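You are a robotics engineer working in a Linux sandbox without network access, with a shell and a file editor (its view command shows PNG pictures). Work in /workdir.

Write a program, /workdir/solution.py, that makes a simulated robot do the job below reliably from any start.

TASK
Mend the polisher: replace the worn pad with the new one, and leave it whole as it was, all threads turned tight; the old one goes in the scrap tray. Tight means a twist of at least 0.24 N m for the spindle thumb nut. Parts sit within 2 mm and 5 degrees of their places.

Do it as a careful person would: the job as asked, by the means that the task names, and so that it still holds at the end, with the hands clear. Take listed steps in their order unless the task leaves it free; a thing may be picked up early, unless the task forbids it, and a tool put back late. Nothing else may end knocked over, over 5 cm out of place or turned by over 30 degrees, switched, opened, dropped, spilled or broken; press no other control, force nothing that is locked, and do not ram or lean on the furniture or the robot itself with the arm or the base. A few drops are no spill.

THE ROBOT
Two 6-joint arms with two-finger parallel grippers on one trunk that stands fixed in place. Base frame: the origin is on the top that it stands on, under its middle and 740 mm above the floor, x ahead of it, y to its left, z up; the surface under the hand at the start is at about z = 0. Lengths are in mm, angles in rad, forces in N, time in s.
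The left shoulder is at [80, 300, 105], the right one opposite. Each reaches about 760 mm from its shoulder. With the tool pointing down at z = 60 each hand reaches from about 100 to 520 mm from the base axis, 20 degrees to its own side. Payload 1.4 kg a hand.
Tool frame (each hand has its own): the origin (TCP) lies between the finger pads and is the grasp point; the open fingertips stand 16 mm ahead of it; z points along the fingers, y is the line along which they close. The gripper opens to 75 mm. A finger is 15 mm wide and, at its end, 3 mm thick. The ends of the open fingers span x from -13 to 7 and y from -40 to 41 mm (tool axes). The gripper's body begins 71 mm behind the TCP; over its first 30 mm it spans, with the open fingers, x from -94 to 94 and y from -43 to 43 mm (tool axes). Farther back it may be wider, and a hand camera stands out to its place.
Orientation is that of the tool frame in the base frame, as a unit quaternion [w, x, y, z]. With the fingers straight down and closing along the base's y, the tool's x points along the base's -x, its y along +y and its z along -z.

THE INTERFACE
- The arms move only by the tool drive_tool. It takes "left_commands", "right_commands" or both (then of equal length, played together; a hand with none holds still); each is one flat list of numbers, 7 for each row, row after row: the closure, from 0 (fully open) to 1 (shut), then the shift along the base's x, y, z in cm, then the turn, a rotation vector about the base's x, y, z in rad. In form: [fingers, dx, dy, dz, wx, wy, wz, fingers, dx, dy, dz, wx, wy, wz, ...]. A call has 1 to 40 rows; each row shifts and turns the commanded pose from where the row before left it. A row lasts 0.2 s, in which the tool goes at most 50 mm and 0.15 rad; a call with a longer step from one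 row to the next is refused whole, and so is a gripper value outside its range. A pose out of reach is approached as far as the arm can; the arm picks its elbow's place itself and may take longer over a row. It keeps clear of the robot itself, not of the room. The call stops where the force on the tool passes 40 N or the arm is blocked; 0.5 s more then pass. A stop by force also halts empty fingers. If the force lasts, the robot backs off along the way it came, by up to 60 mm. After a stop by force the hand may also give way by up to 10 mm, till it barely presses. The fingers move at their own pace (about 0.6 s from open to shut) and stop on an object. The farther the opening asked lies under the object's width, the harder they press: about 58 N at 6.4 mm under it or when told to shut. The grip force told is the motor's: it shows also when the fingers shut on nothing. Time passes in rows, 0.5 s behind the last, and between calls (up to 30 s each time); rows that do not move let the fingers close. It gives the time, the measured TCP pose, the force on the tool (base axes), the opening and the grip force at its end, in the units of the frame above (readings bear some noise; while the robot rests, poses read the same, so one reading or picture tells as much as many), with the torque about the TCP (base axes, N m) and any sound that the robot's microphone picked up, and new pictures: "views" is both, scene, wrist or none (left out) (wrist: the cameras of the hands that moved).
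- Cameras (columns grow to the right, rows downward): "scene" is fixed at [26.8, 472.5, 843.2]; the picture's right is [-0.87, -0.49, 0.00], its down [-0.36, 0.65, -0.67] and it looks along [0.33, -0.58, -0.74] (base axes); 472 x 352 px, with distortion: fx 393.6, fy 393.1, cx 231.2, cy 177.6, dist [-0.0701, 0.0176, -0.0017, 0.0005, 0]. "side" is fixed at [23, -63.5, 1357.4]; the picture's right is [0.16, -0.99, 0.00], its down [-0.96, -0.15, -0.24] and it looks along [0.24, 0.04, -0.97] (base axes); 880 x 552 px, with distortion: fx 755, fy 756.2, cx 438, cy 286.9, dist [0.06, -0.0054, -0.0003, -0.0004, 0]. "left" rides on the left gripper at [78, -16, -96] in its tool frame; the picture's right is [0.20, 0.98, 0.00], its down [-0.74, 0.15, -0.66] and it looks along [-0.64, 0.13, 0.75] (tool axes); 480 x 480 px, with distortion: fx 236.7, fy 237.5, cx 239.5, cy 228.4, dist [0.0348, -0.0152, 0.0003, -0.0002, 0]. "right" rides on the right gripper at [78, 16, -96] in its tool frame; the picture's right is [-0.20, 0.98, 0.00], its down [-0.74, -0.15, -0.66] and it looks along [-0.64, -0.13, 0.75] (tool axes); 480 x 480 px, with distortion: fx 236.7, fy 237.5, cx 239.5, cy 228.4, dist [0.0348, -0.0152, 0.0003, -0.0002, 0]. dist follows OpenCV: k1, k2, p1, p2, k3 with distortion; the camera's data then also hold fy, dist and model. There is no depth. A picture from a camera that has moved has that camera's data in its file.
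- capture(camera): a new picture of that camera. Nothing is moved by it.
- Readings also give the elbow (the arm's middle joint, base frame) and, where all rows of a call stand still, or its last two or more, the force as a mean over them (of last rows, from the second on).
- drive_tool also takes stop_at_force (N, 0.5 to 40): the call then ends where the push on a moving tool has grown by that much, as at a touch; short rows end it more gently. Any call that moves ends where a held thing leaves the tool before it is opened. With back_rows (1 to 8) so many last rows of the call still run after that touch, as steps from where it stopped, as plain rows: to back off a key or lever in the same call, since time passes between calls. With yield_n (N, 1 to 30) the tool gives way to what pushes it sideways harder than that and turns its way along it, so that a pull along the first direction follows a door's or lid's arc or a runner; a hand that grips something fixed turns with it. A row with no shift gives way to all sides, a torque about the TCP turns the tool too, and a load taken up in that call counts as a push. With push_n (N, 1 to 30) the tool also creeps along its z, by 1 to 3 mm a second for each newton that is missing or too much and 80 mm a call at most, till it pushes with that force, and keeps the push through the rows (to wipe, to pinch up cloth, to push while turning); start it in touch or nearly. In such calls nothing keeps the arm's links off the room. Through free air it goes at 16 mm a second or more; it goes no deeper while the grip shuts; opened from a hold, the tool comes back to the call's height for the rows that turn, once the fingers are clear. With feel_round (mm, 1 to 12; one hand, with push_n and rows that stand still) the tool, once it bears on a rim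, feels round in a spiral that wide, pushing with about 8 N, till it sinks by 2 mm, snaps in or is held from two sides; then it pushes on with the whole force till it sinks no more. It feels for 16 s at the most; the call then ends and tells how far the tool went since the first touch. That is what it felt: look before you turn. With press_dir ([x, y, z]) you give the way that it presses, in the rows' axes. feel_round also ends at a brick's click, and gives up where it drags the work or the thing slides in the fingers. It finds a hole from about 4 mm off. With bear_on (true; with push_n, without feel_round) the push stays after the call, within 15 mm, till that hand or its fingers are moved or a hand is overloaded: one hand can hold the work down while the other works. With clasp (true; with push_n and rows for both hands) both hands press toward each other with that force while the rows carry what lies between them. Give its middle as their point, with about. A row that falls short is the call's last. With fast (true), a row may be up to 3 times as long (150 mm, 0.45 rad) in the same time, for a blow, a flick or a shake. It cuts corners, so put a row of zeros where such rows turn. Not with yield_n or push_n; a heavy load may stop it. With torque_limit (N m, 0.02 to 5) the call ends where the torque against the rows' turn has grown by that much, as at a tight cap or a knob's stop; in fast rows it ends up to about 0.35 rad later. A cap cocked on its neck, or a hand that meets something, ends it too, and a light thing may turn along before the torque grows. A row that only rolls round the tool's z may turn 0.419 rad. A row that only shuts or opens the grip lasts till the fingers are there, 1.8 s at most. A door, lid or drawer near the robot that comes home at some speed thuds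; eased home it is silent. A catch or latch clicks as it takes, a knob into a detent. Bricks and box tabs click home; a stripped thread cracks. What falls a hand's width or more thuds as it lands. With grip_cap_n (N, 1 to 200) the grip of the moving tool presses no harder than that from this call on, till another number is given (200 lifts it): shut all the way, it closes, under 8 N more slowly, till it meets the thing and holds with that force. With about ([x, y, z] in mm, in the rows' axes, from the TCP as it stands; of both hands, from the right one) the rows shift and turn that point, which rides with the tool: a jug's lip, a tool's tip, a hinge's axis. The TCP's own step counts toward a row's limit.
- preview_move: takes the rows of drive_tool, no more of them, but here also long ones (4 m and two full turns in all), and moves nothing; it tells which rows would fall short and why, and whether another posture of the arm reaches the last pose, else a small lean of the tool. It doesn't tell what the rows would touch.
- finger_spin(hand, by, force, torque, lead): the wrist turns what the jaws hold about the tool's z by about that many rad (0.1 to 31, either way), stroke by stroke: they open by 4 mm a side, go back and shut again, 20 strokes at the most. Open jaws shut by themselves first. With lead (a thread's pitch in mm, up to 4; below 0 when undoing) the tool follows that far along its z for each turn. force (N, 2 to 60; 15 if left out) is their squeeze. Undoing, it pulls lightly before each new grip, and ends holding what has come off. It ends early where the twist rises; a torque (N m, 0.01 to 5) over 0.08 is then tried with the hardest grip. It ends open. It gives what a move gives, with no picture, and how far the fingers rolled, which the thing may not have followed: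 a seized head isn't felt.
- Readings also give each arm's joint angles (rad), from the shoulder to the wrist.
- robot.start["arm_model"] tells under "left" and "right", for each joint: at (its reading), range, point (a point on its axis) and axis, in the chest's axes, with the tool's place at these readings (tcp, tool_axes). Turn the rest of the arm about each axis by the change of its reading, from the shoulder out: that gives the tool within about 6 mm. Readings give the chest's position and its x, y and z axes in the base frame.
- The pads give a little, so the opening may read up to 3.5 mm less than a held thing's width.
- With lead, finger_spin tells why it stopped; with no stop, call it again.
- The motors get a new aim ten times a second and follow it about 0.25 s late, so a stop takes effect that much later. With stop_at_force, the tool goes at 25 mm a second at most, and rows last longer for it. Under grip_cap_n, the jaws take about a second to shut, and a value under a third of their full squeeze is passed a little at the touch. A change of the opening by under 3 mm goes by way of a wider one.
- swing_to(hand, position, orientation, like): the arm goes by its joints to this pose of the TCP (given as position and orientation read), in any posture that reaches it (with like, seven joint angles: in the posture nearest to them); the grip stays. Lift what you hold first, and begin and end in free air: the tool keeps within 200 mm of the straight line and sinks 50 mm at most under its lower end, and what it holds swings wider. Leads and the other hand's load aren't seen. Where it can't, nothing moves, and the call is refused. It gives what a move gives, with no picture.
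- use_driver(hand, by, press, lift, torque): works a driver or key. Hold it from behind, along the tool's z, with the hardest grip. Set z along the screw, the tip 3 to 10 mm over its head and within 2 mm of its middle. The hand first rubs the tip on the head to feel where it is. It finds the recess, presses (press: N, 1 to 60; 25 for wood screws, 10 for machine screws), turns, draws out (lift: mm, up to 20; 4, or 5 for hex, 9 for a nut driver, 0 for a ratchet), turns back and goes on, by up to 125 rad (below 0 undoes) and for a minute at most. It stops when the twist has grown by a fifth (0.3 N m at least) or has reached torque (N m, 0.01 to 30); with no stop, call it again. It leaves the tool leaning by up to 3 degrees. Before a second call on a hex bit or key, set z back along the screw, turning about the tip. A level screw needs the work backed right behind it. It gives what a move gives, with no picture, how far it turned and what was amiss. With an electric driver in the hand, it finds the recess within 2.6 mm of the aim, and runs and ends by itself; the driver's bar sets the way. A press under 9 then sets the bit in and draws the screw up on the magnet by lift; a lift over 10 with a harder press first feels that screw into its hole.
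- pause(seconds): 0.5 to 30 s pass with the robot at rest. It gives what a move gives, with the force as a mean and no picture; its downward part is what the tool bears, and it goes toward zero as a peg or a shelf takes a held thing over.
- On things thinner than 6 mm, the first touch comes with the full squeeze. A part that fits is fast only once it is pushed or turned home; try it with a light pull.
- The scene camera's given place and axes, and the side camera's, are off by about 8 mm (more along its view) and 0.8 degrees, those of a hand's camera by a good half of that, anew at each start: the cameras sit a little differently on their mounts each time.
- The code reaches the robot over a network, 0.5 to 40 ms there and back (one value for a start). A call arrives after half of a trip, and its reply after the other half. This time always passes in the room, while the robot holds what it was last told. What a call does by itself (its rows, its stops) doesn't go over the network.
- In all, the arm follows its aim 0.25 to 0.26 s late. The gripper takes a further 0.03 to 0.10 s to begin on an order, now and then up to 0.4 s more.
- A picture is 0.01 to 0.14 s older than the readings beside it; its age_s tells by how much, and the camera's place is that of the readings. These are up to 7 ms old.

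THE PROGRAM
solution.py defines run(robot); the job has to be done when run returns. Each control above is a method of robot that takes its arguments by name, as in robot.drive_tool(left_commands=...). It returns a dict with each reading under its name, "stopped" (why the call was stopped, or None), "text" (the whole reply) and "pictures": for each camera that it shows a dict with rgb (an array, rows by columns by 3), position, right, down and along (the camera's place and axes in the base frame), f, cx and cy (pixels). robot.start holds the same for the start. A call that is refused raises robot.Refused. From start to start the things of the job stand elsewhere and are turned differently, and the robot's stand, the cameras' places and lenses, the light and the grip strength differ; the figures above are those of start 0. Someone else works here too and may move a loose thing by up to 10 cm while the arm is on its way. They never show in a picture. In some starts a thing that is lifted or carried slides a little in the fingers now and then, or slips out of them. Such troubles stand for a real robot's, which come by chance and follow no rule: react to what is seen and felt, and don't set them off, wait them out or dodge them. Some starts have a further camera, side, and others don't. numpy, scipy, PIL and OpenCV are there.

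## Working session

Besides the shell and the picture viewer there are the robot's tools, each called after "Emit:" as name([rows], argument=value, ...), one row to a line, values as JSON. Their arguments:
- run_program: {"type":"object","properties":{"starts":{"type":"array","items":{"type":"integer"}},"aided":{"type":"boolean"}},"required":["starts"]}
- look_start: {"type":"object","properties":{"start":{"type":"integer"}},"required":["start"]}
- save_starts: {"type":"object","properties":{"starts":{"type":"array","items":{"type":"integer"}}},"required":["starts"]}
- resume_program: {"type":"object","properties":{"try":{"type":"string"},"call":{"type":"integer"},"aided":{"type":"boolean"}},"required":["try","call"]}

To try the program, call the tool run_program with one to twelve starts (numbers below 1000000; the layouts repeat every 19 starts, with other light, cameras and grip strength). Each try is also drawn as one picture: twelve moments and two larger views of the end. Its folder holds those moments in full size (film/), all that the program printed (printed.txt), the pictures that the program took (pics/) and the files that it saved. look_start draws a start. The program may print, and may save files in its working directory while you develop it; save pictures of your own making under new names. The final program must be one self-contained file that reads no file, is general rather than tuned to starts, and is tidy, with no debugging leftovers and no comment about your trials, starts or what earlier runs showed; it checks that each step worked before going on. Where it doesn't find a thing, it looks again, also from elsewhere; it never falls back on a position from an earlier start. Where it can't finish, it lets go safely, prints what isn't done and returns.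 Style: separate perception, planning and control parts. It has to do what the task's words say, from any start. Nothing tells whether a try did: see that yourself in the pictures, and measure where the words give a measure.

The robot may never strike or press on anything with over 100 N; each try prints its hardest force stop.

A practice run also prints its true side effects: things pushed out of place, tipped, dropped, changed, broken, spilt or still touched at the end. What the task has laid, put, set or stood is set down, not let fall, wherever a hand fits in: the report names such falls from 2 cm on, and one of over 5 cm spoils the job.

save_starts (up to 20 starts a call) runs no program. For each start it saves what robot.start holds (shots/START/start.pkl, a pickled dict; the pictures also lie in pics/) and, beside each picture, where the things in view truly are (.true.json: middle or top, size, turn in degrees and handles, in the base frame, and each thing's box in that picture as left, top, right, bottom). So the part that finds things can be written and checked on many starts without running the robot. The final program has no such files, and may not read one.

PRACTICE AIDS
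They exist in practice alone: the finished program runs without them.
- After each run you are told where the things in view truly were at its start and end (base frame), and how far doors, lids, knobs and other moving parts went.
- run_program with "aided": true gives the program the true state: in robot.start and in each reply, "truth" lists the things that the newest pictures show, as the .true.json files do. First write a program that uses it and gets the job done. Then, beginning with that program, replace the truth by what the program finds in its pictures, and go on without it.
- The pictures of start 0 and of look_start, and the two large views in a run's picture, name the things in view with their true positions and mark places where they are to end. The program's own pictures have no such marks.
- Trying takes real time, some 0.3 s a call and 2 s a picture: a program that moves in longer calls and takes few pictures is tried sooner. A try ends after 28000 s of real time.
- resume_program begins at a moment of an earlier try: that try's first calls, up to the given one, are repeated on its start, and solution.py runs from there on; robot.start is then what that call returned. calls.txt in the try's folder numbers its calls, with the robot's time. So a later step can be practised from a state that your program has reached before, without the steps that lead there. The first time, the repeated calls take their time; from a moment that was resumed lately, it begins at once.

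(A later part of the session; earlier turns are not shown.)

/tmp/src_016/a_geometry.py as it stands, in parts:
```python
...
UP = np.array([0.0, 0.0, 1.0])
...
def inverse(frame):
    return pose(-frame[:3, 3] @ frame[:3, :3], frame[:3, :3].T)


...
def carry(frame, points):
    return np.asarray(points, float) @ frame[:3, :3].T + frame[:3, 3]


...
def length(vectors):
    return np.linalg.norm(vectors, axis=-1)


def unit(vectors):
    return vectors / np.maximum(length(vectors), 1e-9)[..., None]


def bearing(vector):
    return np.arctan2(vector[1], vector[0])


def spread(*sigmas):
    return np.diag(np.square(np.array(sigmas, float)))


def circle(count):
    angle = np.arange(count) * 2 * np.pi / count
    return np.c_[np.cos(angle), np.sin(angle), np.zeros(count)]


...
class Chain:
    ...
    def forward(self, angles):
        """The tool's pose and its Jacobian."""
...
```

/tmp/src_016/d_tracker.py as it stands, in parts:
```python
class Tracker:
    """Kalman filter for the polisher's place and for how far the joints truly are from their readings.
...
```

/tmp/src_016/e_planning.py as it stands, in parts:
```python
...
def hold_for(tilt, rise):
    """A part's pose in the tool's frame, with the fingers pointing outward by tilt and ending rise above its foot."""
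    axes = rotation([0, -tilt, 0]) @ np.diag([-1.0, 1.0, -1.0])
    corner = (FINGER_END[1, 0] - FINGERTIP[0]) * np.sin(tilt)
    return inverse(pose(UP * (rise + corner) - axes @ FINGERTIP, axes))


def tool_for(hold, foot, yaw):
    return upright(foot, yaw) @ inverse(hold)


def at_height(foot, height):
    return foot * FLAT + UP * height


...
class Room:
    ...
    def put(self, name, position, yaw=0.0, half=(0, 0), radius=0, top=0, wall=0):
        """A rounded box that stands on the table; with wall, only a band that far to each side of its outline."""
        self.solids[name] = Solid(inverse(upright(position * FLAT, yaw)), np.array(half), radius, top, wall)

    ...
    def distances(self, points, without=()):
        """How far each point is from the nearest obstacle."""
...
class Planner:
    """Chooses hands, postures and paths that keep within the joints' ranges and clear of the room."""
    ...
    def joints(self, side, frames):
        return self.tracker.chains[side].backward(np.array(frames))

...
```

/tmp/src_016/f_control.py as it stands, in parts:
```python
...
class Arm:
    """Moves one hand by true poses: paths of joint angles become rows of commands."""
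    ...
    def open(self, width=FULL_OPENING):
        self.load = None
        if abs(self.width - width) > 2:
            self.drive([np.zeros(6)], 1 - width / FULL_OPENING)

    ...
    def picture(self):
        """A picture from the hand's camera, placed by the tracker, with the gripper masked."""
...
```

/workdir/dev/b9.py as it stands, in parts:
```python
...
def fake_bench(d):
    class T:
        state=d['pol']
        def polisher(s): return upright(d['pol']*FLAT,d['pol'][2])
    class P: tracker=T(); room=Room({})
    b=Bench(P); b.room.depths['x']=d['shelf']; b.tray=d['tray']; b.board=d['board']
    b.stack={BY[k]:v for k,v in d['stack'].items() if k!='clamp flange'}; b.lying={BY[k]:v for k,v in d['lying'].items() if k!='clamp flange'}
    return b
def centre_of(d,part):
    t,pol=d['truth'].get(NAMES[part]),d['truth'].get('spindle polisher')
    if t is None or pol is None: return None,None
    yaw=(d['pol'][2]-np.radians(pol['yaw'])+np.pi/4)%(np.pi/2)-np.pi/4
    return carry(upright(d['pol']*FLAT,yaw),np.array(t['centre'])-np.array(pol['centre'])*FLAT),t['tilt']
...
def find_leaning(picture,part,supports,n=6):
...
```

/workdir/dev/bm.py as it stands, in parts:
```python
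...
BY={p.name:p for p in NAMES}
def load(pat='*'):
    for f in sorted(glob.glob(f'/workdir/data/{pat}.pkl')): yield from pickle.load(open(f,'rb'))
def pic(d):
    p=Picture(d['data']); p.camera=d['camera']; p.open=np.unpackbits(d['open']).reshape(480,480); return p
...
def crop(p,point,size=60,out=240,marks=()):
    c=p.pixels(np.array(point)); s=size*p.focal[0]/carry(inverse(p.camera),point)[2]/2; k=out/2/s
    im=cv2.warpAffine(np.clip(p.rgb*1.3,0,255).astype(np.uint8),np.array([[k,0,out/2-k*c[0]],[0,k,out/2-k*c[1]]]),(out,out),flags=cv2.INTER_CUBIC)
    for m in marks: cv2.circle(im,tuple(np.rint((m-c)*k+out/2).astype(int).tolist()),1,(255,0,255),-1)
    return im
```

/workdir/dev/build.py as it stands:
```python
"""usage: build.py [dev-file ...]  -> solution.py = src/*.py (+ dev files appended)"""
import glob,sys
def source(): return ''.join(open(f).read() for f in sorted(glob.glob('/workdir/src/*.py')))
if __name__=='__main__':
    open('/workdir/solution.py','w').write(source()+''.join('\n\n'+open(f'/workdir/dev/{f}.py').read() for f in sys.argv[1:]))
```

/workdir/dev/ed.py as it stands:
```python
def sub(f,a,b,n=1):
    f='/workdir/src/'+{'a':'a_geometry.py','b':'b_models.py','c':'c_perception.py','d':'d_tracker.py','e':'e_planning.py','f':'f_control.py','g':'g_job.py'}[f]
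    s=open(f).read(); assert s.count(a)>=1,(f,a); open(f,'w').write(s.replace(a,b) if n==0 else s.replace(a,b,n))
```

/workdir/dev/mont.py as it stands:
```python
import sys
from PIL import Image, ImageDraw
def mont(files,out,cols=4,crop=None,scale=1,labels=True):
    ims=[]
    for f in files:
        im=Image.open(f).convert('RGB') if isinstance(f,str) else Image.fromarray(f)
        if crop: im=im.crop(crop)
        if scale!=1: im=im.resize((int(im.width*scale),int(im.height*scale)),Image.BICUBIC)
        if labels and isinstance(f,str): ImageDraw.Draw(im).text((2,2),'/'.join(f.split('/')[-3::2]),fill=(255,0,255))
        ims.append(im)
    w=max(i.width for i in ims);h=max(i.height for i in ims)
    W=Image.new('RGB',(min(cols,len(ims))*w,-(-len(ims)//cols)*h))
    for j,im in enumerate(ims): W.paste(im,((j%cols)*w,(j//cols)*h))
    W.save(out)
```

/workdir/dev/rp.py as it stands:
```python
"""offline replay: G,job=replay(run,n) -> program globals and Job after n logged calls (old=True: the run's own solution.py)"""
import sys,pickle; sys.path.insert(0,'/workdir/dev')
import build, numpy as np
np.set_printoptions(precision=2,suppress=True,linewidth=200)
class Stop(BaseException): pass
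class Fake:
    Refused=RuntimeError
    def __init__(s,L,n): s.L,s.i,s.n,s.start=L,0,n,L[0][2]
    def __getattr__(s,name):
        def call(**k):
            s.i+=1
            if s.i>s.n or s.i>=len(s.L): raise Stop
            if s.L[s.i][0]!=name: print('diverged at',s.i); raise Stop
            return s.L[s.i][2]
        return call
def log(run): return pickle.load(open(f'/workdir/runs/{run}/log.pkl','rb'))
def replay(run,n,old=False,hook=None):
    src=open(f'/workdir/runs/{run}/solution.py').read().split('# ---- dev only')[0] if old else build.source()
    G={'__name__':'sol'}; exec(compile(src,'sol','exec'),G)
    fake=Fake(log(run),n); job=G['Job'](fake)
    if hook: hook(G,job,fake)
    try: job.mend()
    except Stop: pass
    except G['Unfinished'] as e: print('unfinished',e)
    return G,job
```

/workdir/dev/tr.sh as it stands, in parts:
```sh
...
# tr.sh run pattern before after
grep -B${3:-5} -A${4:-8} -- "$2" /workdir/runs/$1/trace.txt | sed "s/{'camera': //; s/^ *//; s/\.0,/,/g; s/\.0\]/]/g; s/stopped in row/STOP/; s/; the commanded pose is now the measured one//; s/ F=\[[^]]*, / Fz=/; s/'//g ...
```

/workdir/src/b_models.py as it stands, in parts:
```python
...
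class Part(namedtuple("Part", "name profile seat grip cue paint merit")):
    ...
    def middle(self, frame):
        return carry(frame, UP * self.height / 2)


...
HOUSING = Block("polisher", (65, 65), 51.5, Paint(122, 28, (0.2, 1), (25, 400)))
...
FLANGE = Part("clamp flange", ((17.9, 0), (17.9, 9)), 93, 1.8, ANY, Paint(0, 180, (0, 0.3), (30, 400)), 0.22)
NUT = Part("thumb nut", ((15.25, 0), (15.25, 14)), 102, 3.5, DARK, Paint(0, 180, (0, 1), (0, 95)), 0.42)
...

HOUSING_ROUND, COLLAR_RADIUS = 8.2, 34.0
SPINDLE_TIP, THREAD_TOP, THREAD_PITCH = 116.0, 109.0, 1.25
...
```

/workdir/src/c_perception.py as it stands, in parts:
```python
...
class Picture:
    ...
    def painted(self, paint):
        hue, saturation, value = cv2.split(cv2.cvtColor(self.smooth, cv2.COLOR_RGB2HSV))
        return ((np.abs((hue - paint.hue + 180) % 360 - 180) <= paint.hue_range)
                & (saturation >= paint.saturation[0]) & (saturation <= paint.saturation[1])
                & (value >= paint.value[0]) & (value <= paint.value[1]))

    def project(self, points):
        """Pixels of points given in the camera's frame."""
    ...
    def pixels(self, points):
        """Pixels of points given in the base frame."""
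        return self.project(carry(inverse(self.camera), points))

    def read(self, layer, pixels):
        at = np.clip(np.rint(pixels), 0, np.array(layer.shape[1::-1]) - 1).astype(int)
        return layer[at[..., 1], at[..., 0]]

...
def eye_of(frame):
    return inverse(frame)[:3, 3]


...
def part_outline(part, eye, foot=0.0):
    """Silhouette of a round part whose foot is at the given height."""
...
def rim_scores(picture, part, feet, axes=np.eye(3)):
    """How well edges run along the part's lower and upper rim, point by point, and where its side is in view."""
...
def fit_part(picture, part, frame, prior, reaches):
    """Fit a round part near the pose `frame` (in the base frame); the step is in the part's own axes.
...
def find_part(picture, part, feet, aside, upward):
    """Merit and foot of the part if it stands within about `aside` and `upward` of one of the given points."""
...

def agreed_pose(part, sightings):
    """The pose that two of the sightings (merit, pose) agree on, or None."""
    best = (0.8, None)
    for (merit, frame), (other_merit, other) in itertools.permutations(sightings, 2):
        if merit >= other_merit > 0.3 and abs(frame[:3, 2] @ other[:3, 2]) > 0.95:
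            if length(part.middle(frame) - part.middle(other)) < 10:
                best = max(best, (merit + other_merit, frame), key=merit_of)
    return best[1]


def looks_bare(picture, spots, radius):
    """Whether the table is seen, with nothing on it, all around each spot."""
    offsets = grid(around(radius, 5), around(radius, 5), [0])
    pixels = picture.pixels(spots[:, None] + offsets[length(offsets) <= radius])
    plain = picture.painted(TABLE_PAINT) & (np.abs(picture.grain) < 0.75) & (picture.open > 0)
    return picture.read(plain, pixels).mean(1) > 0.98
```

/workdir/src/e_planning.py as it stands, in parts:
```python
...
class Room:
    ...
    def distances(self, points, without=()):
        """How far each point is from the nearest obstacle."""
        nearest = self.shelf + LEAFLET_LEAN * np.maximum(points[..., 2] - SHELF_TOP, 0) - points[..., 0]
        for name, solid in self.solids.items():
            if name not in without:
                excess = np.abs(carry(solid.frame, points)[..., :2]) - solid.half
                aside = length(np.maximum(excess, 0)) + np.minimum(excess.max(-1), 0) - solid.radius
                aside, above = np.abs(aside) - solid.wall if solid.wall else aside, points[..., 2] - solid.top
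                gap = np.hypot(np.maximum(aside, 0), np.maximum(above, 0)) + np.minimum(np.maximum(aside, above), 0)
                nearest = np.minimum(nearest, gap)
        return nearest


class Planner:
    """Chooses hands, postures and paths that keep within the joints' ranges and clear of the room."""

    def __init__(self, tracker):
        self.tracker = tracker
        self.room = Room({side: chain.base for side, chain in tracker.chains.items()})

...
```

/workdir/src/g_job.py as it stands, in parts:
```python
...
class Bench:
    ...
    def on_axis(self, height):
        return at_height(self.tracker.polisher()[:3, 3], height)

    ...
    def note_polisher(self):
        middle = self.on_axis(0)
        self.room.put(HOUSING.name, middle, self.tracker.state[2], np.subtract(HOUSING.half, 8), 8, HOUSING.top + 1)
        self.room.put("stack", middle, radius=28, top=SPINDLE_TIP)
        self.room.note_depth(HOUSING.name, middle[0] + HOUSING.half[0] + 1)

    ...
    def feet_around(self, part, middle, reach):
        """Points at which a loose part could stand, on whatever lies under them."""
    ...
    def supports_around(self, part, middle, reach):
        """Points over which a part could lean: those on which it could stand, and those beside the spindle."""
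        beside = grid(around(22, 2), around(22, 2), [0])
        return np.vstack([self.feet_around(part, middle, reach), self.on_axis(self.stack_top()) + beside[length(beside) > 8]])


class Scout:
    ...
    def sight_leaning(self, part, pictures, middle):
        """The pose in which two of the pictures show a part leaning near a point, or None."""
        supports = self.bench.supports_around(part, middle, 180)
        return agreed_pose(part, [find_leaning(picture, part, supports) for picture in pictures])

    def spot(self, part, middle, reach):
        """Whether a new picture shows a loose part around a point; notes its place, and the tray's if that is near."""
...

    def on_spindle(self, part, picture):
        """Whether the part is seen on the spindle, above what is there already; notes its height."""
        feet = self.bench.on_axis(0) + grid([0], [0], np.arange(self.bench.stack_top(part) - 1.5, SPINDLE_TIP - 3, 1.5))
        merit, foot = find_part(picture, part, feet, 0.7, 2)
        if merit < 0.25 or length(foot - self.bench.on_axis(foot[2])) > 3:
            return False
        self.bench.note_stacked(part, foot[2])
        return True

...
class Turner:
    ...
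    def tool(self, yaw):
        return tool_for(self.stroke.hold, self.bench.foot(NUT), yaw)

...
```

View /tmp/m.png

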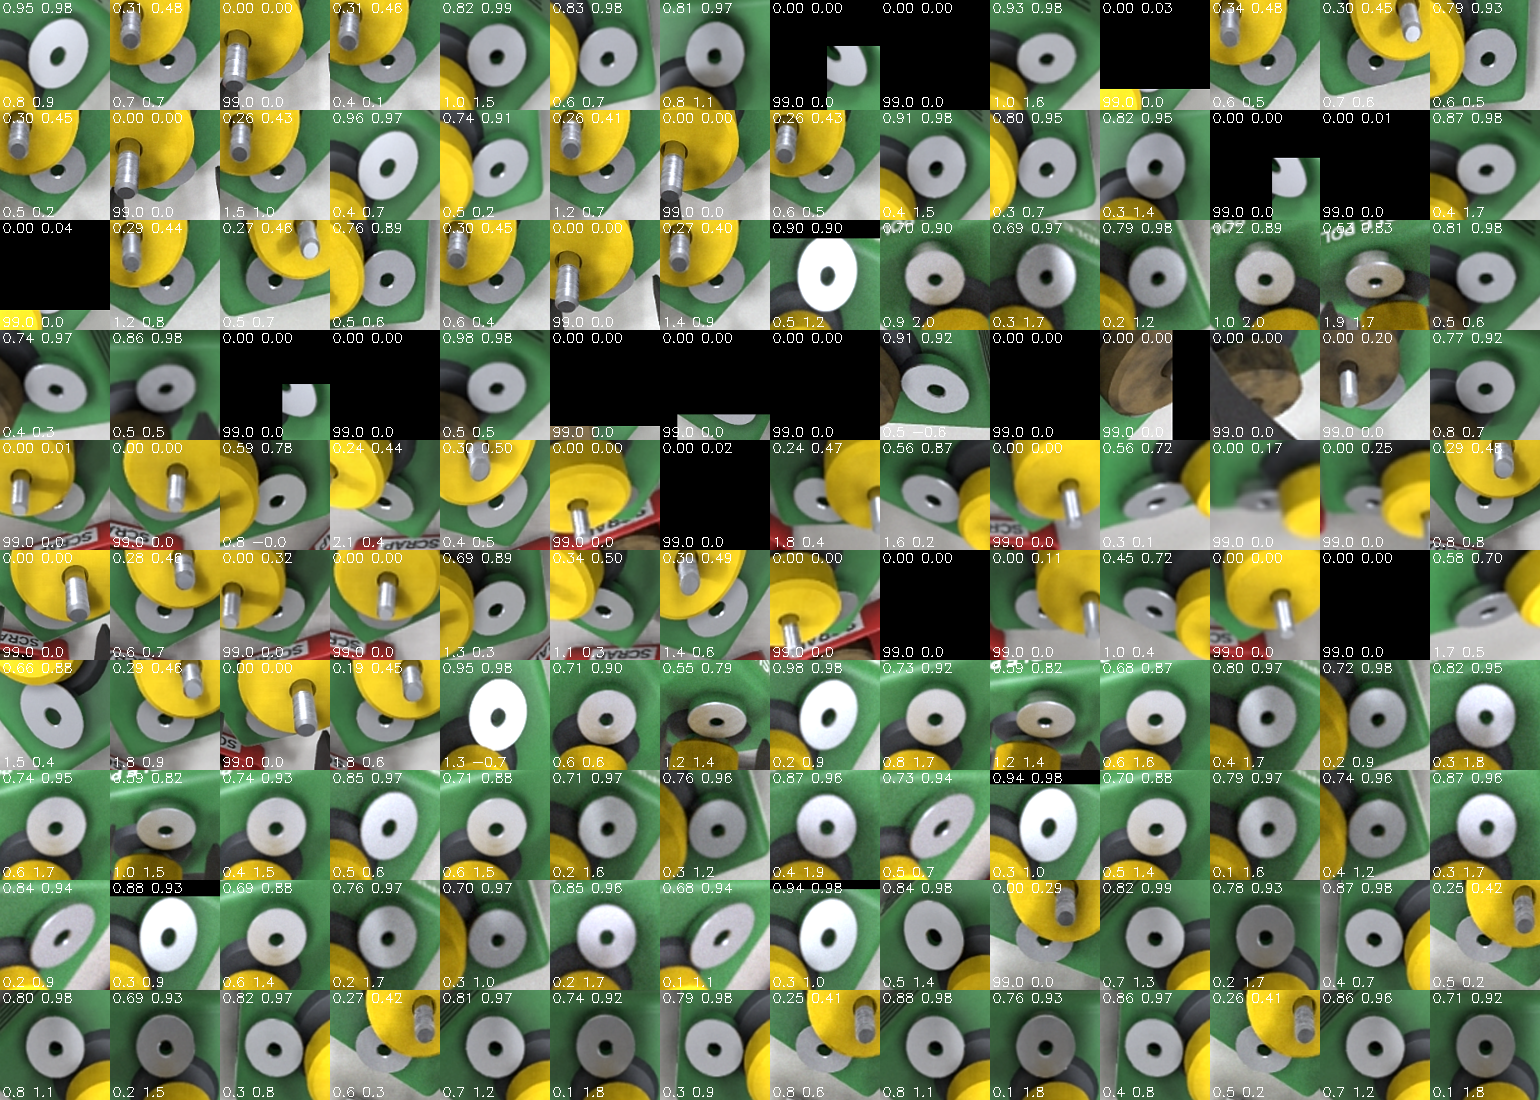

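```bash
cd /workdir; cat > dev/b11.py <<'E'
"""false flange / nut sightings on the housing"""
import sys,time; sys.path.insert(0,'/workdir/dev')
from b9 import fake_bench,centre_of
from bm import *
out=[]
part=BY[sys.argv[1]]
for d in load('01[256]_*'):
    if d['load'] or d['tray'] is None: continue
    c,tilt=centre_of(d,part)
    if c is not None and 54<c[2]<75: continue
    if part.name in d['stack'] and part is NUT: continue
    p=pic(d); b=fake_bench(d); feet=b.feet_around(part,b.on_axis(0),100); feet=feet[feet[:,2]>40]
    m,foot=find_part(p,part,feet,5,1.5)
    if m>0.1: out.append((m,d['run'],d['i'],c,foot,crop(p,foot+UP*9,90,140)))
out.sort(key=lambda o:-o[0]); print(len(out))
for o in out[:14]: print(f'{o[0]:.2f}',*o[1:5])
if out: mont([o[5] for o in out[:20]],'/tmp/m.png',cols=10,scale=1)
E
python dev/b11.py 'clamp flange'; sed -n '/DROP.*#239/,$p' runs/016_start11/trace.txt | grep "sight" | cut -c1-120 | tail -5
```

```text
35
0.38 012_start14 121 [210.3 114.3   5. ] [210.3  30.2  51. ]
0.31 016_start1 87 [167.6  20.4  98. ] [196.2 -10.7  54.1]
0.27 015_start1 87 [167.2  20.1  98. ] [190.9  -8.9  54.2]
0.27 015_start8 121 [178.2 -92.3 110. ] [ 168.3 -142.6   54.4]
0.27 015_start2 247 [210.   -6.7   5. ] [228.8 -34.1  51. ]
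0.26 016_start11 117 [198.9 100.8  98. ] [235.3  74.   55.1]
0.26 015_start1 145 [ 59.1 138.9   5. ] [168.4  90.4  51.4]
0.24 012_start3 194 [171.7   4.5  98. ] [192.  -28.5  54.7]
0.23 015_start1 123 [ 59.2 139.    5. ] [166.4  65.3  53.9]
0.20 012_start8 122 [196.2  28.1   5. ] [158.3 -37.4  52. ]
0.20 015_start0 316 [198.  133.6   5. ] [218.4 -44.   51.8]
0.20 015_start0 312 [197.9 133.6   5. ] [201.5 -49.5  51.4]
0.19 015_start3 218 [ 77.4 144.7   5. ] [177.3  74.   51.7]
0.18 012_start5 134 [ 196.4 -136.3    5. ] [203.3 -55.   51.8]
   sight clamp flange  [260.   0.   0.] 480 -> 0.09 [ 286.8 -253.3    0.1] 
   sight clamp flange  [260.   0.   0.] 480 -> 0.00 None 
   sight clamp flange  [260.   0.   0.] 480 -> 0.09 [36.6 19.   0.1] 
   sight clamp flange  [260.   0.   0.] 480 -> 0.00 None 
   sight_leaning clamp flange  [199.6  99.    0. ] -> None 
```

```bash
cd /workdir; cat > dev/b12.py <<'E'
"""leaning search on chosen runs: run:first"""
import sys,time; sys.path.insert(0,'/workdir/dev')
from b9 import fake_bench,centre_of
from bm import *
ims=[]
for a in sys.argv[1:]:
    pat,i0=a.split(':'); S=[]
    for d in load(pat):
        if d['i']<int(i0): continue
        p=pic(d); b=fake_bench(d); c,tilt=centre_of(d,FLANGE); t0=time.time()
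        m,F=find_leaning(p,FLANGE,b.supports_around(FLANGE,d['last']['clamp flange'],180)); S.append((m,F))
        if F is not None: print(pat[4:],d['i'],f'{m:.2f}',None if c is None else FLANGE.middle(F)-c,round(np.degrees(np.arccos(F[2,2]))),round(np.degrees(bearing(F[:,2]))),'true',tilt,f'{time.time()-t0:.1f}s',flush=True)
        if c is not None:
            fr=inverse(p.camera)@(F if F is not None else np.eye(4)); ims.append(crop(p,c,70,130,p.project(carry(fr,part_outline(FLANGE,eye_of(fr)).points))[::2]))
    print('agreed',agreed_pose(FLANGE,S) is not None)
mont(ims,'/tmp/m2.png',cols=12,scale=1)
E
python dev/b12.py 016_start11:240
```

```text
start11 244 0.29 [22.9 17.5 43.1] 55 136 true 90 6.1s
start11 246 0.48 [0.1 0.3 0.9] 90 -173 true 90 6.1s
start11 248 0.40 [115.4  27.4 -49.7] 67 8 true 90 5.7s
start11 250 0.21 [ 97.2 109.2 -47.4] 67 -94 true 90 2.6s
start11 252 0.32 [115.1  42.5 -52.1] 71 8 true 90 3.6s
start11 254 0.36 [-0.8  1.1  2.2] 90 -173 true 90 6.7s
start11 256 0.28 [  74.6 -149.4  -45.2] 72 8 true 90 2.6s
start11 259 0.22 [26.4 -3.3 42.4] 41 -86 true 90 5.3s
start11 261 0.41 [119.2  -1.1 -49.8] 69 9 true 90 5.2s
start11 263 0.45 [-0.2 -0.   1.5] 90 -172 true 90 5.0s
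start11 265 0.03 [  83.3 -152.9  -45.6] 67 6 true 90 1.0s
start11 267 0.33 [94.3 74.2  1.3] 78 -101 true 90 3.3s
start11 269 0.39 [ 18.3  91.8 -50. ] 64 -23 true 90 6.4s
start11 271 0.32 [145.4 117.6 -46.3] 55 -116 true 90 7.1s
agreed True
```

```bash
cd /workdir; python - <<'E'
import sys; sys.path.insert(0,'dev')
from ed import sub
sub('c','''            scores = (upper + lower * side_seen).sum(1) / (1 + side_seen).sum(1)
''','''            face = picture.pixels(feet[:, None] + (circle(10) * 0.6 * part.radius + UP * part.height) @ axes.T)
            scores = (upper + lower * side_seen).sum(1) / (1 + side_seen).sum(1) * picture.read(paint, face).mean(1)
''')
sub('c','''    candidates = []
    for tilt, heading''','''    candidates, paint = [], picture.painted(part.paint)
    for tilt, heading''')
E
export OMP_NUM_THREADS=1; python dev/b12.py 016_start11:240 015_start1:228 015_start8:99 015_start9:247 | grep -v "^start.* 0\.[012]"
```

```text
start11 248 0.40 [115.4  27.4 -49.7] 67 8 true 90 5.8s
start11 250 0.31 [145.9 100.7 -52.7] 78 -93 true 90 1.9s
start11 252 0.32 [115.1  42.5 -52.1] 71 8 true 90 3.0s
start11 259 0.38 [ 72.6 143.  -47.2] 107 180 true 90 5.1s
start11 261 0.41 [119.2  -1.1 -49.8] 69 9 true 90 4.0s
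start11 269 0.39 [ 18.3  91.8 -50. ] 64 -23 true 90 4.3s
start11 271 0.36 [ 77.3 184.1 -47.1] 100 171 true 90 3.9s
agreed False
start1 235 0.34 [  57.  -188.1  -43.4] 92 179 true 90 4.7s
start1 243 0.30 [111.3 -42.3 -52.3] 62 12 true 90 2.5s
start1 246 0.47 [113.3 104.1 -49.7] 52 -17 true 90 3.2s
start1 256 0.35 [115.   94.6 -53.5] 53 -19 true 90 4.6s
agreed True
start8 102 0.32 [ 73.9 142.4 -93.8] 85 175 true 59 3.4s
start8 104 0.43 [-0.1  0.3 -0.1] 58 25 true 59 3.7s
start8 112 0.30 [-51.4  55.6 -42.3] 95 -58 true 59 4.5s
start8 114 0.32 [ 70.  165.3 -91.3] 61 -11 true 59 2.3s
start8 119 0.59 [ 1.3 -1.  -0.7] 58 25 true 59 3.3s
start8 123 0.30 [ 76.5 155.5 -93.2] 92 -178 true 59 0.7s
start8 127 0.31 [ 60.7  59.9 -92.4] 68 7 true 59 4.0s
agreed True
start9 255 0.49 [ 1.2 -0.3  0. ] 58 85 true 122 3.3s
start9 259 0.32 [ 75.3  16.2 -92.2] 69 5 true 122 2.0s
start9 261 0.32 [ 33.  -95.6 -92.5] 73 106 true 122 4.0s
start9 266 0.61 [ 0.9 -0.7  0.3] 59 85 true 122 3.1s
start9 268 0.59 [ 1.5 -0.4 -0.2] 58 85 true 122 3.0s
start9 270 0.67 [ 0.6 -0.5  1. ] 54 88 true 122 3.1s
start9 274 0.66 [ 0.6 -0.3  1.1] 60 86 true 122 2.1s
start9 276 0.31 [ -58.8 -135.3  -91.8] 55 101 true 122 4.1s
agreed True
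```

View /tmp/m2.png

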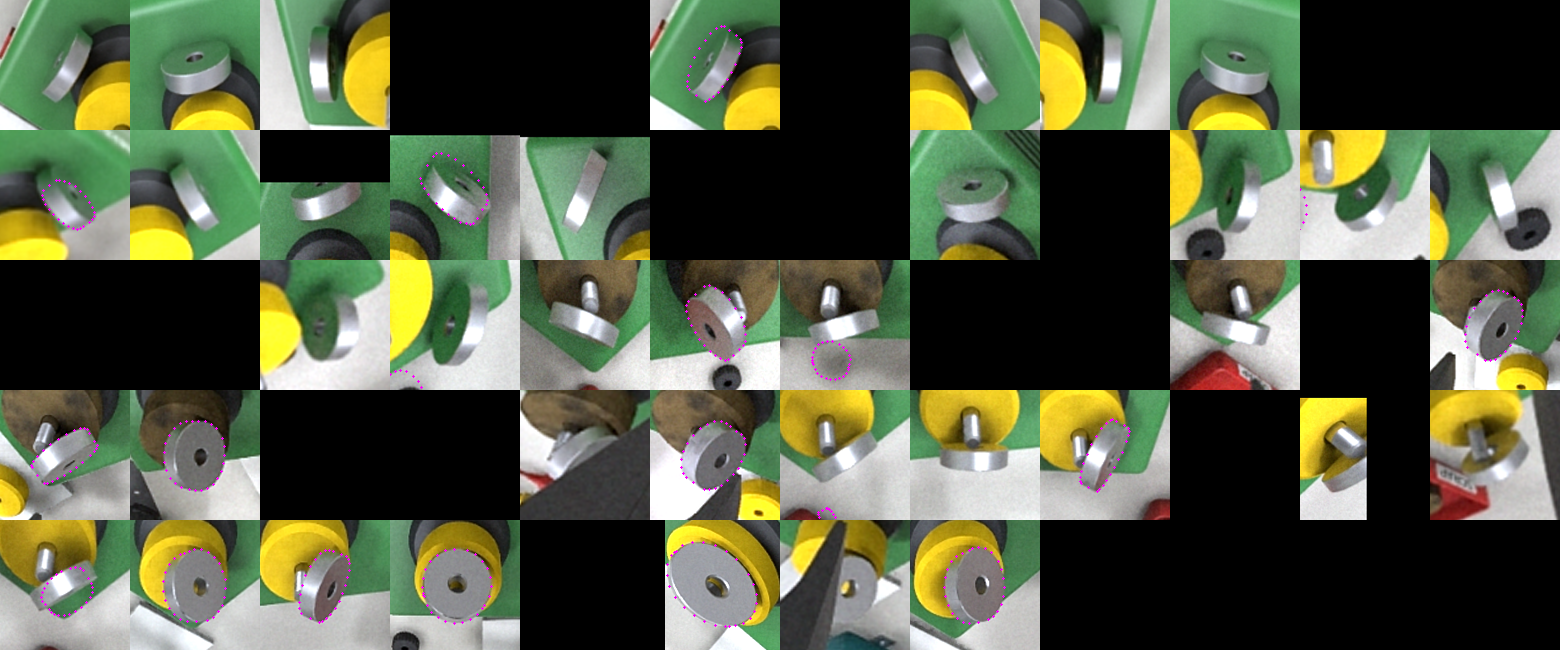

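```bash
cd /workdir; python - <<'E'
import sys; sys.path.insert(0,'dev')
from ed import sub
sub('c','''            face = picture.pixels(feet[:, None] + (circle(10) * 0.6 * part.radius + UP * part.height) @ axes.T)
            scores = (upper + lower * side_seen).sum(1) / (1 + side_seen).sum(1) * picture.read(paint, face).mean(1)
''','''            scores = (upper + lower * side_seen).sum(1) / (1 + side_seen).sum(1)
''')
sub('c','''    candidates, paint = [], picture.painted(part.paint)
''','''    candidates = []
''')
E
cat > dev/b13.py <<'E'
"""leaning search: verification of each picture's best pose in the other pictures. args run:first"""
import sys,time; sys.path.insert(0,'/workdir/dev')
from b9 import fake_bench,centre_of
from bm import *
for a in sys.argv[1:]:
    pat,i0=a.split(':'); D=[d for d in load(pat) if d['i']>=int(i0)][:14]; P=[pic(d) for d in D]
    b=fake_bench(D[0]); sup=b.supports_around(FLANGE,D[0]['last']['clamp flange'],180)
    c=next((centre_of(d,FLANGE)[0] for d in D if centre_of(d,FLANGE)[0] is not None),np.zeros(3))
    print(pat,c)
    for d,p in zip(D,P):
        m,F=find_leaning(p,FLANGE,sup)
        if F is None or m<0.2: continue
        sh=[]
        for q in P:
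            if q is p: continue
            G,s=fit_part(q,FLANGE,F,spread(1.5,1.5,1.5,.05,.05,.001),(4,3,2,2))
            lo,up,ss=rim_scores(q,FLANGE,G[None,:3,3],G[:3,:3])
            if (q.camera[:3,3]-G[:3,3])@G[:3,2]<0: lo,up=up,lo
            sh.append((s*((up+lo*ss).sum()/(1+ss).sum()),s))
        sh=np.array(sorted(sh)[::-1][:4])
        print(' ',d['i'],f'{m:.2f} err {length(FLANGE.middle(F)-c):5.1f}',sh[:,0].round(2).tolist(),sh[:,1].round(2).tolist(),flush=True)
E
export OMP_NUM_THREADS=1; (python dev/b13.py 016_start11:240 015_start1:228 016_start3:100 > /tmp/o1.txt &); python dev/b13.py 015_start8:99 015_start9:247 015_start11:193; sleep 20; cat /tmp/o1.txt
```

```text
015_start8 [177.  -92.2 110. ]
  102 0.32 err 185.8 [0.28, 0.17, 0.15, 0.13] [0.55, 0.49, 0.64, 0.54]
  104 0.53 err   0.6 [0.68, 0.66, 0.62, 0.6] [0.84, 0.89, 0.9, 0.82]
  106 0.37 err 114.4 [0.13, 0.1, 0.09, 0.04] [0.6, 0.68, 0.39, 0.25]
  108 0.26 err 213.3 [0.07, 0.06, 0.06, 0.05] [0.29, 0.39, 0.28, 0.29]
  110 0.29 err 201.1 [0.34, 0.3, 0.18, 0.16] [0.65, 0.52, 0.42, 0.48]
  112 0.30 err  86.8 [0.06, 0.05, 0.03, 0.02] [0.36, 0.3, 0.28, 0.19]
  114 0.32 err 214.6 [0.26, 0.26, 0.2, 0.2] [0.56, 0.55, 0.51, 0.6]
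  117 0.59 err   1.7 [0.66, 0.63, 0.6, 0.58] [0.89, 0.9, 0.82, 0.74]
  119 0.59 err   2.3 [0.69, 0.68, 0.6, 0.58] [0.85, 0.91, 0.82, 0.74]
  121 0.62 err   1.5 [0.71, 0.66, 0.65, 0.63] [0.91, 0.85, 0.76, 0.89]
  123 0.30 err 197.2 [0.6, 0.18, 0.18, 0.16] [0.74, 0.49, 0.52, 0.5]
  125 0.24 err 218.7 [0.09, 0.05, 0.03, 0.0] [0.36, 0.24, 0.41, 0.0]
  127 0.25 err 168.8 [0.14, 0.1, 0.1, 0.1] [0.39, 0.3, 0.35, 0.45]
  129 0.48 err  99.4 [0.4, 0.15, 0.02, 0.0] [0.56, 0.46, 0.25, 0.0]
015_start9 [235.8   8.8 110. ]
  251 0.30 err  26.3 [0.13, 0.1, 0.05, 0.02] [0.32, 0.38, 0.15, 0.24]
  253 0.22 err  29.3 [0.2, 0.18, 0.18, 0.05] [0.47, 0.39, 0.51, 0.5]
  255 0.48 err   1.2 [0.67, 0.67, 0.65, 0.62] [0.82, 0.85, 0.76, 0.79]
  259 0.30 err 192.3 [0.27, 0.19, 0.19, 0.12] [0.51, 0.55, 0.49, 0.6]
  261 0.38 err 160.0 [0.01, 0.01, 0.0, 0.0] [0.11, 0.15, 0.09, 0.06]
  263 0.22 err  50.2 [0.08, 0.04, 0.03, 0.03] [0.36, 0.2, 0.22, 0.24]
  266 0.63 err   1.3 [0.69, 0.67, 0.63, 0.63] [0.84, 0.85, 0.78, 0.78]
  268 0.56 err   1.7 [0.67, 0.66, 0.63, 0.62] [0.82, 0.78, 0.88, 0.79]
  270 0.67 err   1.3 [0.67, 0.66, 0.63, 0.62] [0.79, 0.86, 0.88, 0.79]
  272 0.23 err 110.6 [0.16, 0.16, 0.12, 0.11] [0.31, 0.52, 0.48, 0.28]
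  274 0.67 err   1.2 [0.69, 0.67, 0.63, 0.62] [0.85, 0.85, 0.8, 0.75]
  276 0.30 err 173.3 [0.03, 0.03, 0.02, 0.0] [0.26, 0.29, 0.21, 0.28]
  278 0.60 err   1.0 [0.7, 0.67, 0.65, 0.64] [0.84, 0.85, 0.8, 0.8]
015_start11 [63.  27.4 17. ]
  196 0.23 err 179.7 [0.19, 0.11, 0.06, 0.03] [0.38, 0.31, 0.42, 0.22]
  198 0.40 err 294.2 [0.5, 0.29, 0.24, 0.19] [0.7, 0.49, 0.44, 0.5]
  200 0.58 err   1.7 [0.58, 0.28, 0.15, 0.05] [0.78, 0.85, 0.61, 0.71]
  202 0.21 err 265.2 [0.03, 0.01, 0.01, 0.0] [0.26, 0.18, 0.19, 0.24]
  204 0.25 err 290.8 [0.27, 0.17, 0.15, 0.09] [0.35, 0.44, 0.39, 0.36]
  206 0.37 err   7.8 [0.13, 0.03, 0.0, 0.0] [0.47, 0.49, 0.0, 0.0]
  208 0.29 err 186.5 [0.42, 0.39, 0.39, 0.37] [0.64, 0.62, 0.63, 0.65]
  211 0.36 err 286.1 [0.77, 0.36, 0.19, 0.07] [0.9, 0.72, 0.89, 0.19]
  213 0.39 err 227.3 [0.51, 0.44, 0.43, 0.39] [0.66, 0.65, 0.6, 0.63]
  215 0.33 err 291.2 [0.52, 0.2, 0.16, 0.14] [0.65, 0.29, 0.4, 0.54]
  219 0.34 err 248.1 [0.03, 0.01, 0.01, 0.01] [0.21, 0.12, 0.14, 0.29]
  221 0.40 err 314.4 [0.16, 0.16, 0.07, 0.06] [0.4, 0.34, 0.24, 0.24]
  223 0.23 err 251.6 [0.12, 0.04, 0.03, 0.03] [0.39, 0.27, 0.21, 0.16]
016_start11 [164.7  89.5  69. ]
  244 0.29 err  51.9 [0.16, 0.1, 0.06, 0.04] [0.34, 0.29, 0.2, 0.26]
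  246 0.48 err   1.0 [0.57, 0.49, 0.47, 0.42] [0.88, 0.78, 0.79, 0.69]
  248 0.40 err 128.7 [0.53, 0.45, 0.44, 0.42] [0.64, 0.6, 0.63, 0.63]
  250 0.21 err 153.7 [0.03, 0.02, 0.02, 0.02] [0.22, 0.18, 0.24, 0.25]
  252 0.32 err 133.3 [0.35, 0.28, 0.27, 0.25] [0.45, 0.48, 0.57, 0.4]
  254 0.36 err   2.8 [0.53, 0.51, 0.51, 0.47] [0.85, 0.84, 0.78, 0.8]
  256 0.28 err 172.5 [0.43, 0.25, 0.19, 0.18] [0.64, 0.46, 0.51, 0.54]
  259 0.36 err  48.5 [0.14, 0.11, 0.06, 0.04] [0.45, 0.3, 0.2, 0.15]
  261 0.41 err 129.2 [0.55, 0.43, 0.42, 0.37] [0.7, 0.69, 0.63, 0.59]
  263 0.45 err   1.6 [0.57, 0.53, 0.5, 0.47] [0.88, 0.84, 0.78, 0.81]
  267 0.33 err 120.3 [0.08, 0.02, 0.02, 0.02] [0.35, 0.24, 0.46, 0.28]
  269 0.39 err 106.6 [0.0, 0.0, 0.0, 0.0] [0.0, 0.0, 0.0, 0.0]
  271 0.32 err 192.6 [0.09, 0.07, 0.07, 0.05] [0.22, 0.29, 0.16, 0.21]
015_start1 [137.   64.5  69. ]
  231 0.29 err  60.1 [0.15, 0.08, 0.06, 0.02] [0.4, 0.35, 0.3, 0.28]
  233 0.49 err   1.8 [0.56, 0.51, 0.49, 0.49] [0.76, 0.78, 0.71, 0.88]
  235 0.46 err 121.5 [0.7, 0.54, 0.36, 0.25] [0.81, 0.74, 0.5, 0.46]
  239 0.25 err 190.9 [0.17, 0.08, 0.07, 0.05] [0.3, 0.29, 0.25, 0.28]
  241 0.52 err   0.6 [0.58, 0.5, 0.5, 0.49] [0.76, 0.74, 0.72, 0.88]
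  243 0.30 err 130.3 [0.43, 0.26, 0.25, 0.24] [0.64, 0.41, 0.41, 0.46]
  246 0.47 err 161.8 [0.35, 0.32, 0.3, 0.24] [0.57, 0.61, 0.57, 0.62]
  248 0.47 err   1.0 [0.63, 0.53, 0.52, 0.5] [0.85, 0.82, 0.78, 0.77]
  250 0.29 err 166.5 [0.44, 0.33, 0.2, 0.12] [0.66, 0.58, 0.54, 0.68]
  256 0.46 err   5.4 [0.57, 0.55, 0.52, 0.48] [0.78, 0.8, 0.82, 0.71]
  258 0.30 err  43.6 [0.05, 0.03, 0.02, 0.02] [0.21, 0.26, 0.21, 0.31]
016_start3 [ 13.8 140.8  18. ]
  103 0.23 err 164.3 [0.15, 0.0, 0.0, 0.0] [0.46, 0.19, 0.22, 0.0]
  105 0.39 err 179.6 [0.17, 0.05, 0.0, 0.0] [0.79, 0.18, 0.0, 0.0]
  111 0.27 err 243.4 [0.05, 0.03, 0.02, 0.0] [0.32, 0.3, 0.11, 0.0]
  116 0.21 err 185.5 [0.07, 0.05, 0.0, 0.0] [0.31, 0.24, 0.0, 0.0]
  122 0.27 err 209.3 [0.09, 0.05, 0.03, 0.0] [0.3, 0.31, 0.17, 0.0]
```

View /tmp/m.png

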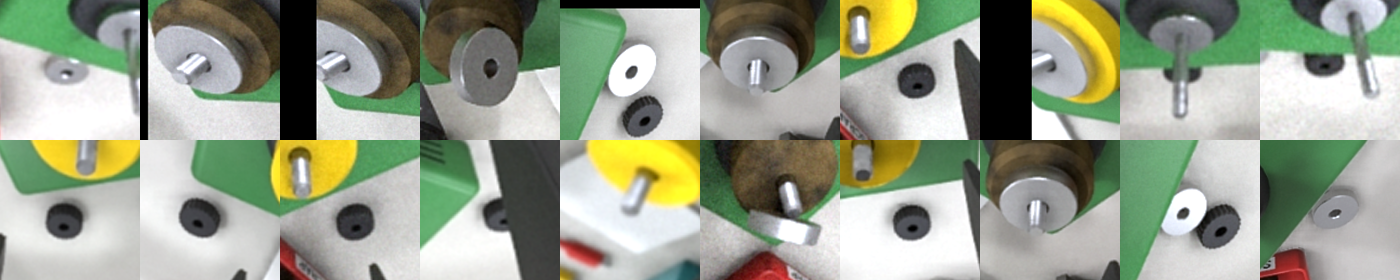

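```bash
cd /workdir; f(){ sed "s/{'camera': //; s/^ *//; s/\.0,/,/g; s/\.0\]/]/g; s/stopped in row/STOP/; s/; the commanded pose is now the measured one//; s/'//g"; }; n=$(grep -n 'passed its limit' runs/016_start6/trace.txt | sed -n 1p | cut -d: -f1); sed -n "$((n-24)),$((n+4))p" runs/016_start6/trace.txt | f | cut -c1-190; grep -- "-> <" runs/016_start6/trace.txt | sed 's/.*-> //' | cut -d' ' -f1,3,4 | uniq -c | tr '\n' ' ' | cut -c1-900
```

```text
observe  right  -> True share 1.00 moved [-0.8 -0.7 -0.9 -0.3  0.1  0.2] pol [255.1 -29.3]
sight clamp flange  [162.  -42.1  -0.5] 125 -> 0.62 [161.4 -42.4   0. ] 
#153 t=272.1 r n=8 c=0.23 d=[   0.7    1.1 -110.3] w=-0.00 p=[146.9, -25.5, 49.7] F=[-3.5, -1.1, 5.3] Mz=-0.11 W=57.8 
!! settle Mishap(something is in the way of the right hand)
== recover 
#154 t=273.4 r n=4 c=0.23 d=[ -0.2  -0.9 110.1] w=-0.00 p=[148.3, -31.6, 150] F=[0.6, -1, -0.9] Mz=0.06 W=57.8 
== pick clamp flange
pick clamp flange [161.4 -42.4   0. ]  -> <right c14.3 tilt0.45 0.4> 
pick clamp flange [161.4 -42.4   0. ]  8.31 -> None 
#155 t=276.5 r n=2 c=0.23 d=[-0.3  0.   0.5] w=0.00 p=[147.6, -31.8, 150.6] F=[0.8, 0.3, -0.7] Mz=0.04 W=57.8 
#156 capture right} [(w pad, [255, -23, 81], 0), (lange, [163, -37, 5], 0), (b nut, [135, 2, 7], 0), (n pad, [352, 165, 17], 0)]
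observe  right  -> True share 1.00 moved [-0.3 -0.3 -0.4 -0.1  0.1  0.1] pol [255.1 -29.3]
sight clamp flange  [161.4 -42.4   0. ] 125 -> 0.57 [161.5 -42.4  -0.1] 
#157 t=279.0 r n=8 c=0.23 d=[   1.2    1.5 -111.8] w=0.00 p=[146.9, -24.4, 50.5] F=[-3, -0.1, 6.5] Mz=-0.12 W=57.8 
!! settle Mishap(something is in the way of the right hand)
== recover 
#158 t=280.4 r n=4 c=0.23 d=[ -0.2  -0.9 110.2] w=-0.00 p=[148.9, -31.5, 147.7] F=[1.4, -1.3, -4.2] Mz=0.04 W=57.8 
== pick clamp flange
pick clamp flange [161.5 -42.4  -0.1]  -> <right c14.3 tilt0.45 0.4> 
pick clamp flange [161.5 -42.4  -0.1]  8.30 -> None 
#159 t=283.9 r n=2 c=0.23 d=[-0.6 -0.   2.9] w=-0.01 p=[149.4, -31.8, 152.1] F=[0.1, -1.2, -0.6] Mz=-0.01 W=57.8 
#160 capture right} [(w pad, [255, -23, 81], 0), (lange, [163, -37, 5], 0), (b nut, [135, 2, 7], 0), (n pad, [352, 165, 17], 0)]
observe  right  -> True share 1.00 moved [-0.3 -0.1  0.  -0.1 -0.   0.1] pol [255.2 -29.2]
sight clamp flange  [161.5 -42.4  -0.1] 125 -> 0.64 [161.9 -42.3  -0.2] 
#161 t=285.7 r n=8 c=0.23 d=[  -0.3    1.3 -113.7] w=0.00 p=[151.2, -22.8, 69.5] F=[0, -1, 0.1] Mz=-0.01 W=57.8 STOP 5 (right hand): the force on the tool passed its limit at 40 N (the readi
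!! settle Mishap(the right arm was stopped: STOP 5 (right hand): the force on the tool passed its limit at 40 N (the readings are from after the stop))
== recover 
#162 t=287.1 r n=4 c=0.23 d=[-0.2 -0.6 79.3] w=0.00 p=[150.7, -23.9, 146.7] F=[1, -0.6, -1.2] Mz=0.04 W=57.8  stops so far: 1, the hardest at 40 N
== pick clamp flange
      1 <right -1.1..2.9>        1 <right tilt0.00 -0.7>       1 <left tilt0.45 -1.0>       1 <right tilt0.10 1.3>       1 <right tilt0.60 0.6>     110 <right tilt0.45 0.4> 
```

```bash
cd /workdir; cat > /tmp/q.py <<'E'
import sys; sys.path.insert(0,'/workdir/dev')
import rp,build; exec(build.source())
np.set_printoptions(precision=1,suppress=True,linewidth=200)
start=rp.log('016_start6')[0][2]
P=Planner(Tracker(start)); ch=P.tracker.chains['right']
for foot,tilt,yaw in (((161,-42,0),.45,.4),((161,-42,0),0,1.2),((250,-30,93),0.1,1),((300,-100,0),0,.8),((300,100,0),.45,1),((200,-200,0),0,.7),((200,-200,0),0,-.7),((200,-200,0),0,2)):
    foot=np.array(foot,float); h=hold_for(tilt,1.8); a,b=P.joints('right',[tool_for(h,at_height(foot,127),yaw),tool_for(h,foot,yaw)])
    path=np.linspace(a,b+Arm.RUN_UP,5); F=ch.forward(path)[0]@h
    print(foot,tilt,yaw,[(f[:3,3]-foot).round(0).tolist() for f in F[1:]])
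E
python /tmp/q.py
```

```text
[161. -42.   0.] 0.45 0.4 [[2.0, 7.0, 98.0], [3.0, 10.0, 70.0], [3.0, 10.0, 42.0], [2.0, 7.0, 14.0]]
[161. -42.   0.] 0 1.2 [[2.0, 6.0, 98.0], [3.0, 8.0, 70.0], [3.0, 8.0, 41.0], [2.0, 5.0, 13.0]]
[250. -30.  93.] 0.1 1 [[-0.0, 0.0, 29.0], [-0.0, 0.0, 25.0], [-1.0, 0.0, 20.0], [-1.0, 0.0, 15.0]]
[ 300. -100.    0.] 0 0.8 [[4.0, 4.0, 99.0], [6.0, 6.0, 70.0], [6.0, 6.0, 42.0], [3.0, 4.0, 14.0]]
[300. 100.   0.] 0.45 1 [[2.0, 5.0, 100.0], [3.0, 8.0, 72.0], [2.0, 8.0, 45.0], [-1.0, 6.0, 18.0]]
[ 200. -200.    0.] 0 0.7 [[6.0, 4.0, 98.0], [8.0, 5.0, 68.0], [8.0, 5.0, 39.0], [5.0, 2.0, 11.0]]
[ 200. -200.    0.] 0 -0.7 [[7.0, 2.0, 97.0], [10.0, 3.0, 68.0], [10.0, 2.0, 38.0], [7.0, -0.0, 10.0]]
[ 200. -200.    0.] 0 2 [[5.0, 5.0, 98.0], [7.0, 6.0, 69.0], [7.0, 5.0, 40.0], [5.0, 2.0, 13.0]]
```

```bash
cd /workdir; python - <<'E'
import sys; sys.path.insert(0,'dev')
from ed import sub
# leaning verification
s=open('src/c_perception.py').read()
a=s.index('def agreed_pose'); b=s.index('def looks_bare')
s=s[:a]+'''def confirmed_pose(part, pictures, frames):
    """Of the given poses, the one that several pictures bear out best, or None."""
    prior, best = spread(1.5, 1.5, 1.5, 0.05, 0.05, 0.001), (0.71, None)
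    for frame in frames:
        shares = sorted(fit_part(picture, part, frame, prior, (4, 3, 2, 2))[1] for picture in pictures)
        best = max(best, (np.mean(shares[-5:]), frame), key=merit_of)
    return best[1]


'''+s[b:]
open('src/c_perception.py','w').write(s)
sub('g','''        """The pose in which two of the pictures show a part leaning near a point, or None."""
        supports = self.bench.supports_around(part, middle, 180)
        return agreed_pose(part, [find_leaning(picture, part, supports) for picture in pictures])
''','''        """The pose in which the pictures show a part leaning near a point, or None."""
        supports = self.bench.supports_around(part, middle, 180)
        sightings = [find_leaning(picture, part, supports) for picture in pictures]
        return confirmed_pose(part, pictures, [frame for merit, frame in sightings if merit > 0.3])
''')
# switch band
sub('g','''        self.room.put("stack",''','''        self.room.put("switch", middle, self.tracker.state[2], np.subtract(HOUSING.half, 8), 13, SWITCH_TOP)
        self.room.put("stack",''')
sub('b','HOUSING_ROUND, COLLAR_RADIUS = 8.2, 34.0','HOUSING_ROUND, COLLAR_RADIUS, SWITCH_TOP = 8.2, 34.0, 32.0')
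# hidden parts
sub('e','''        return nearest


class Planner''','''        return nearest

    def hides(self, name, point, eye):
        """Whether something other than the named solid stands between a point and an eye."""
        ray = point + np.outer(np.arange(25, length(eye - point), 5), unit(eye - point))
        return self.distances(ray, (name,)).min() < 6


class Planner''')
sub('g','''    def on_spindle(self, part, picture):''','''    def confirm(self, part, reach):
        """Whether a loose part is still near its noted place, as far as a new picture can tell."""
        foot, side = self.bench.foot(part), self.hands.working.side
        eye = (self.tracker.tool(side) @ self.tracker.mounts[side])[:3, 3]
        return self.spot(part, foot, reach) or self.planner.room.hides(part.name, foot + UP * part.height, eye)

    def on_spindle(self, part, picture):''')
E
grep -n "settle" src/*.py
```

```text
src/f_control.py:112:    def settle(self, target, tolerance=0.6, tries=3):
src/f_control.py:188:            self.settle(raised(self.pose, 2.5), tries=1)
src/g_job.py:307:        arm.settle(raised(tool_for(plan.hold, foot, plan.yaw), 4 * by_touch), tolerance=1.2)
src/g_job.py:323:            arm.settle(raised(tool_for(plan.hold, self.bench.foot(part), plan.yaw), part.height + 6), tries=1)
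src/g_job.py:337:        arm.settle(tool_for(plan.hold, leaning_foot(part, seen if share > 0.65 else frame), plan.yaw), tolerance=1.2)
src/g_job.py:377:        arm.settle(tool_for(arm.hold, foot + UP * 8, yaw), tolerance=2.5, tries=2)
src/g_job.py:394:                arm.settle(target)
src/g_job.py:437:        arm.settle(self.tool(yaw), tolerance=1.5, tries=2)
```

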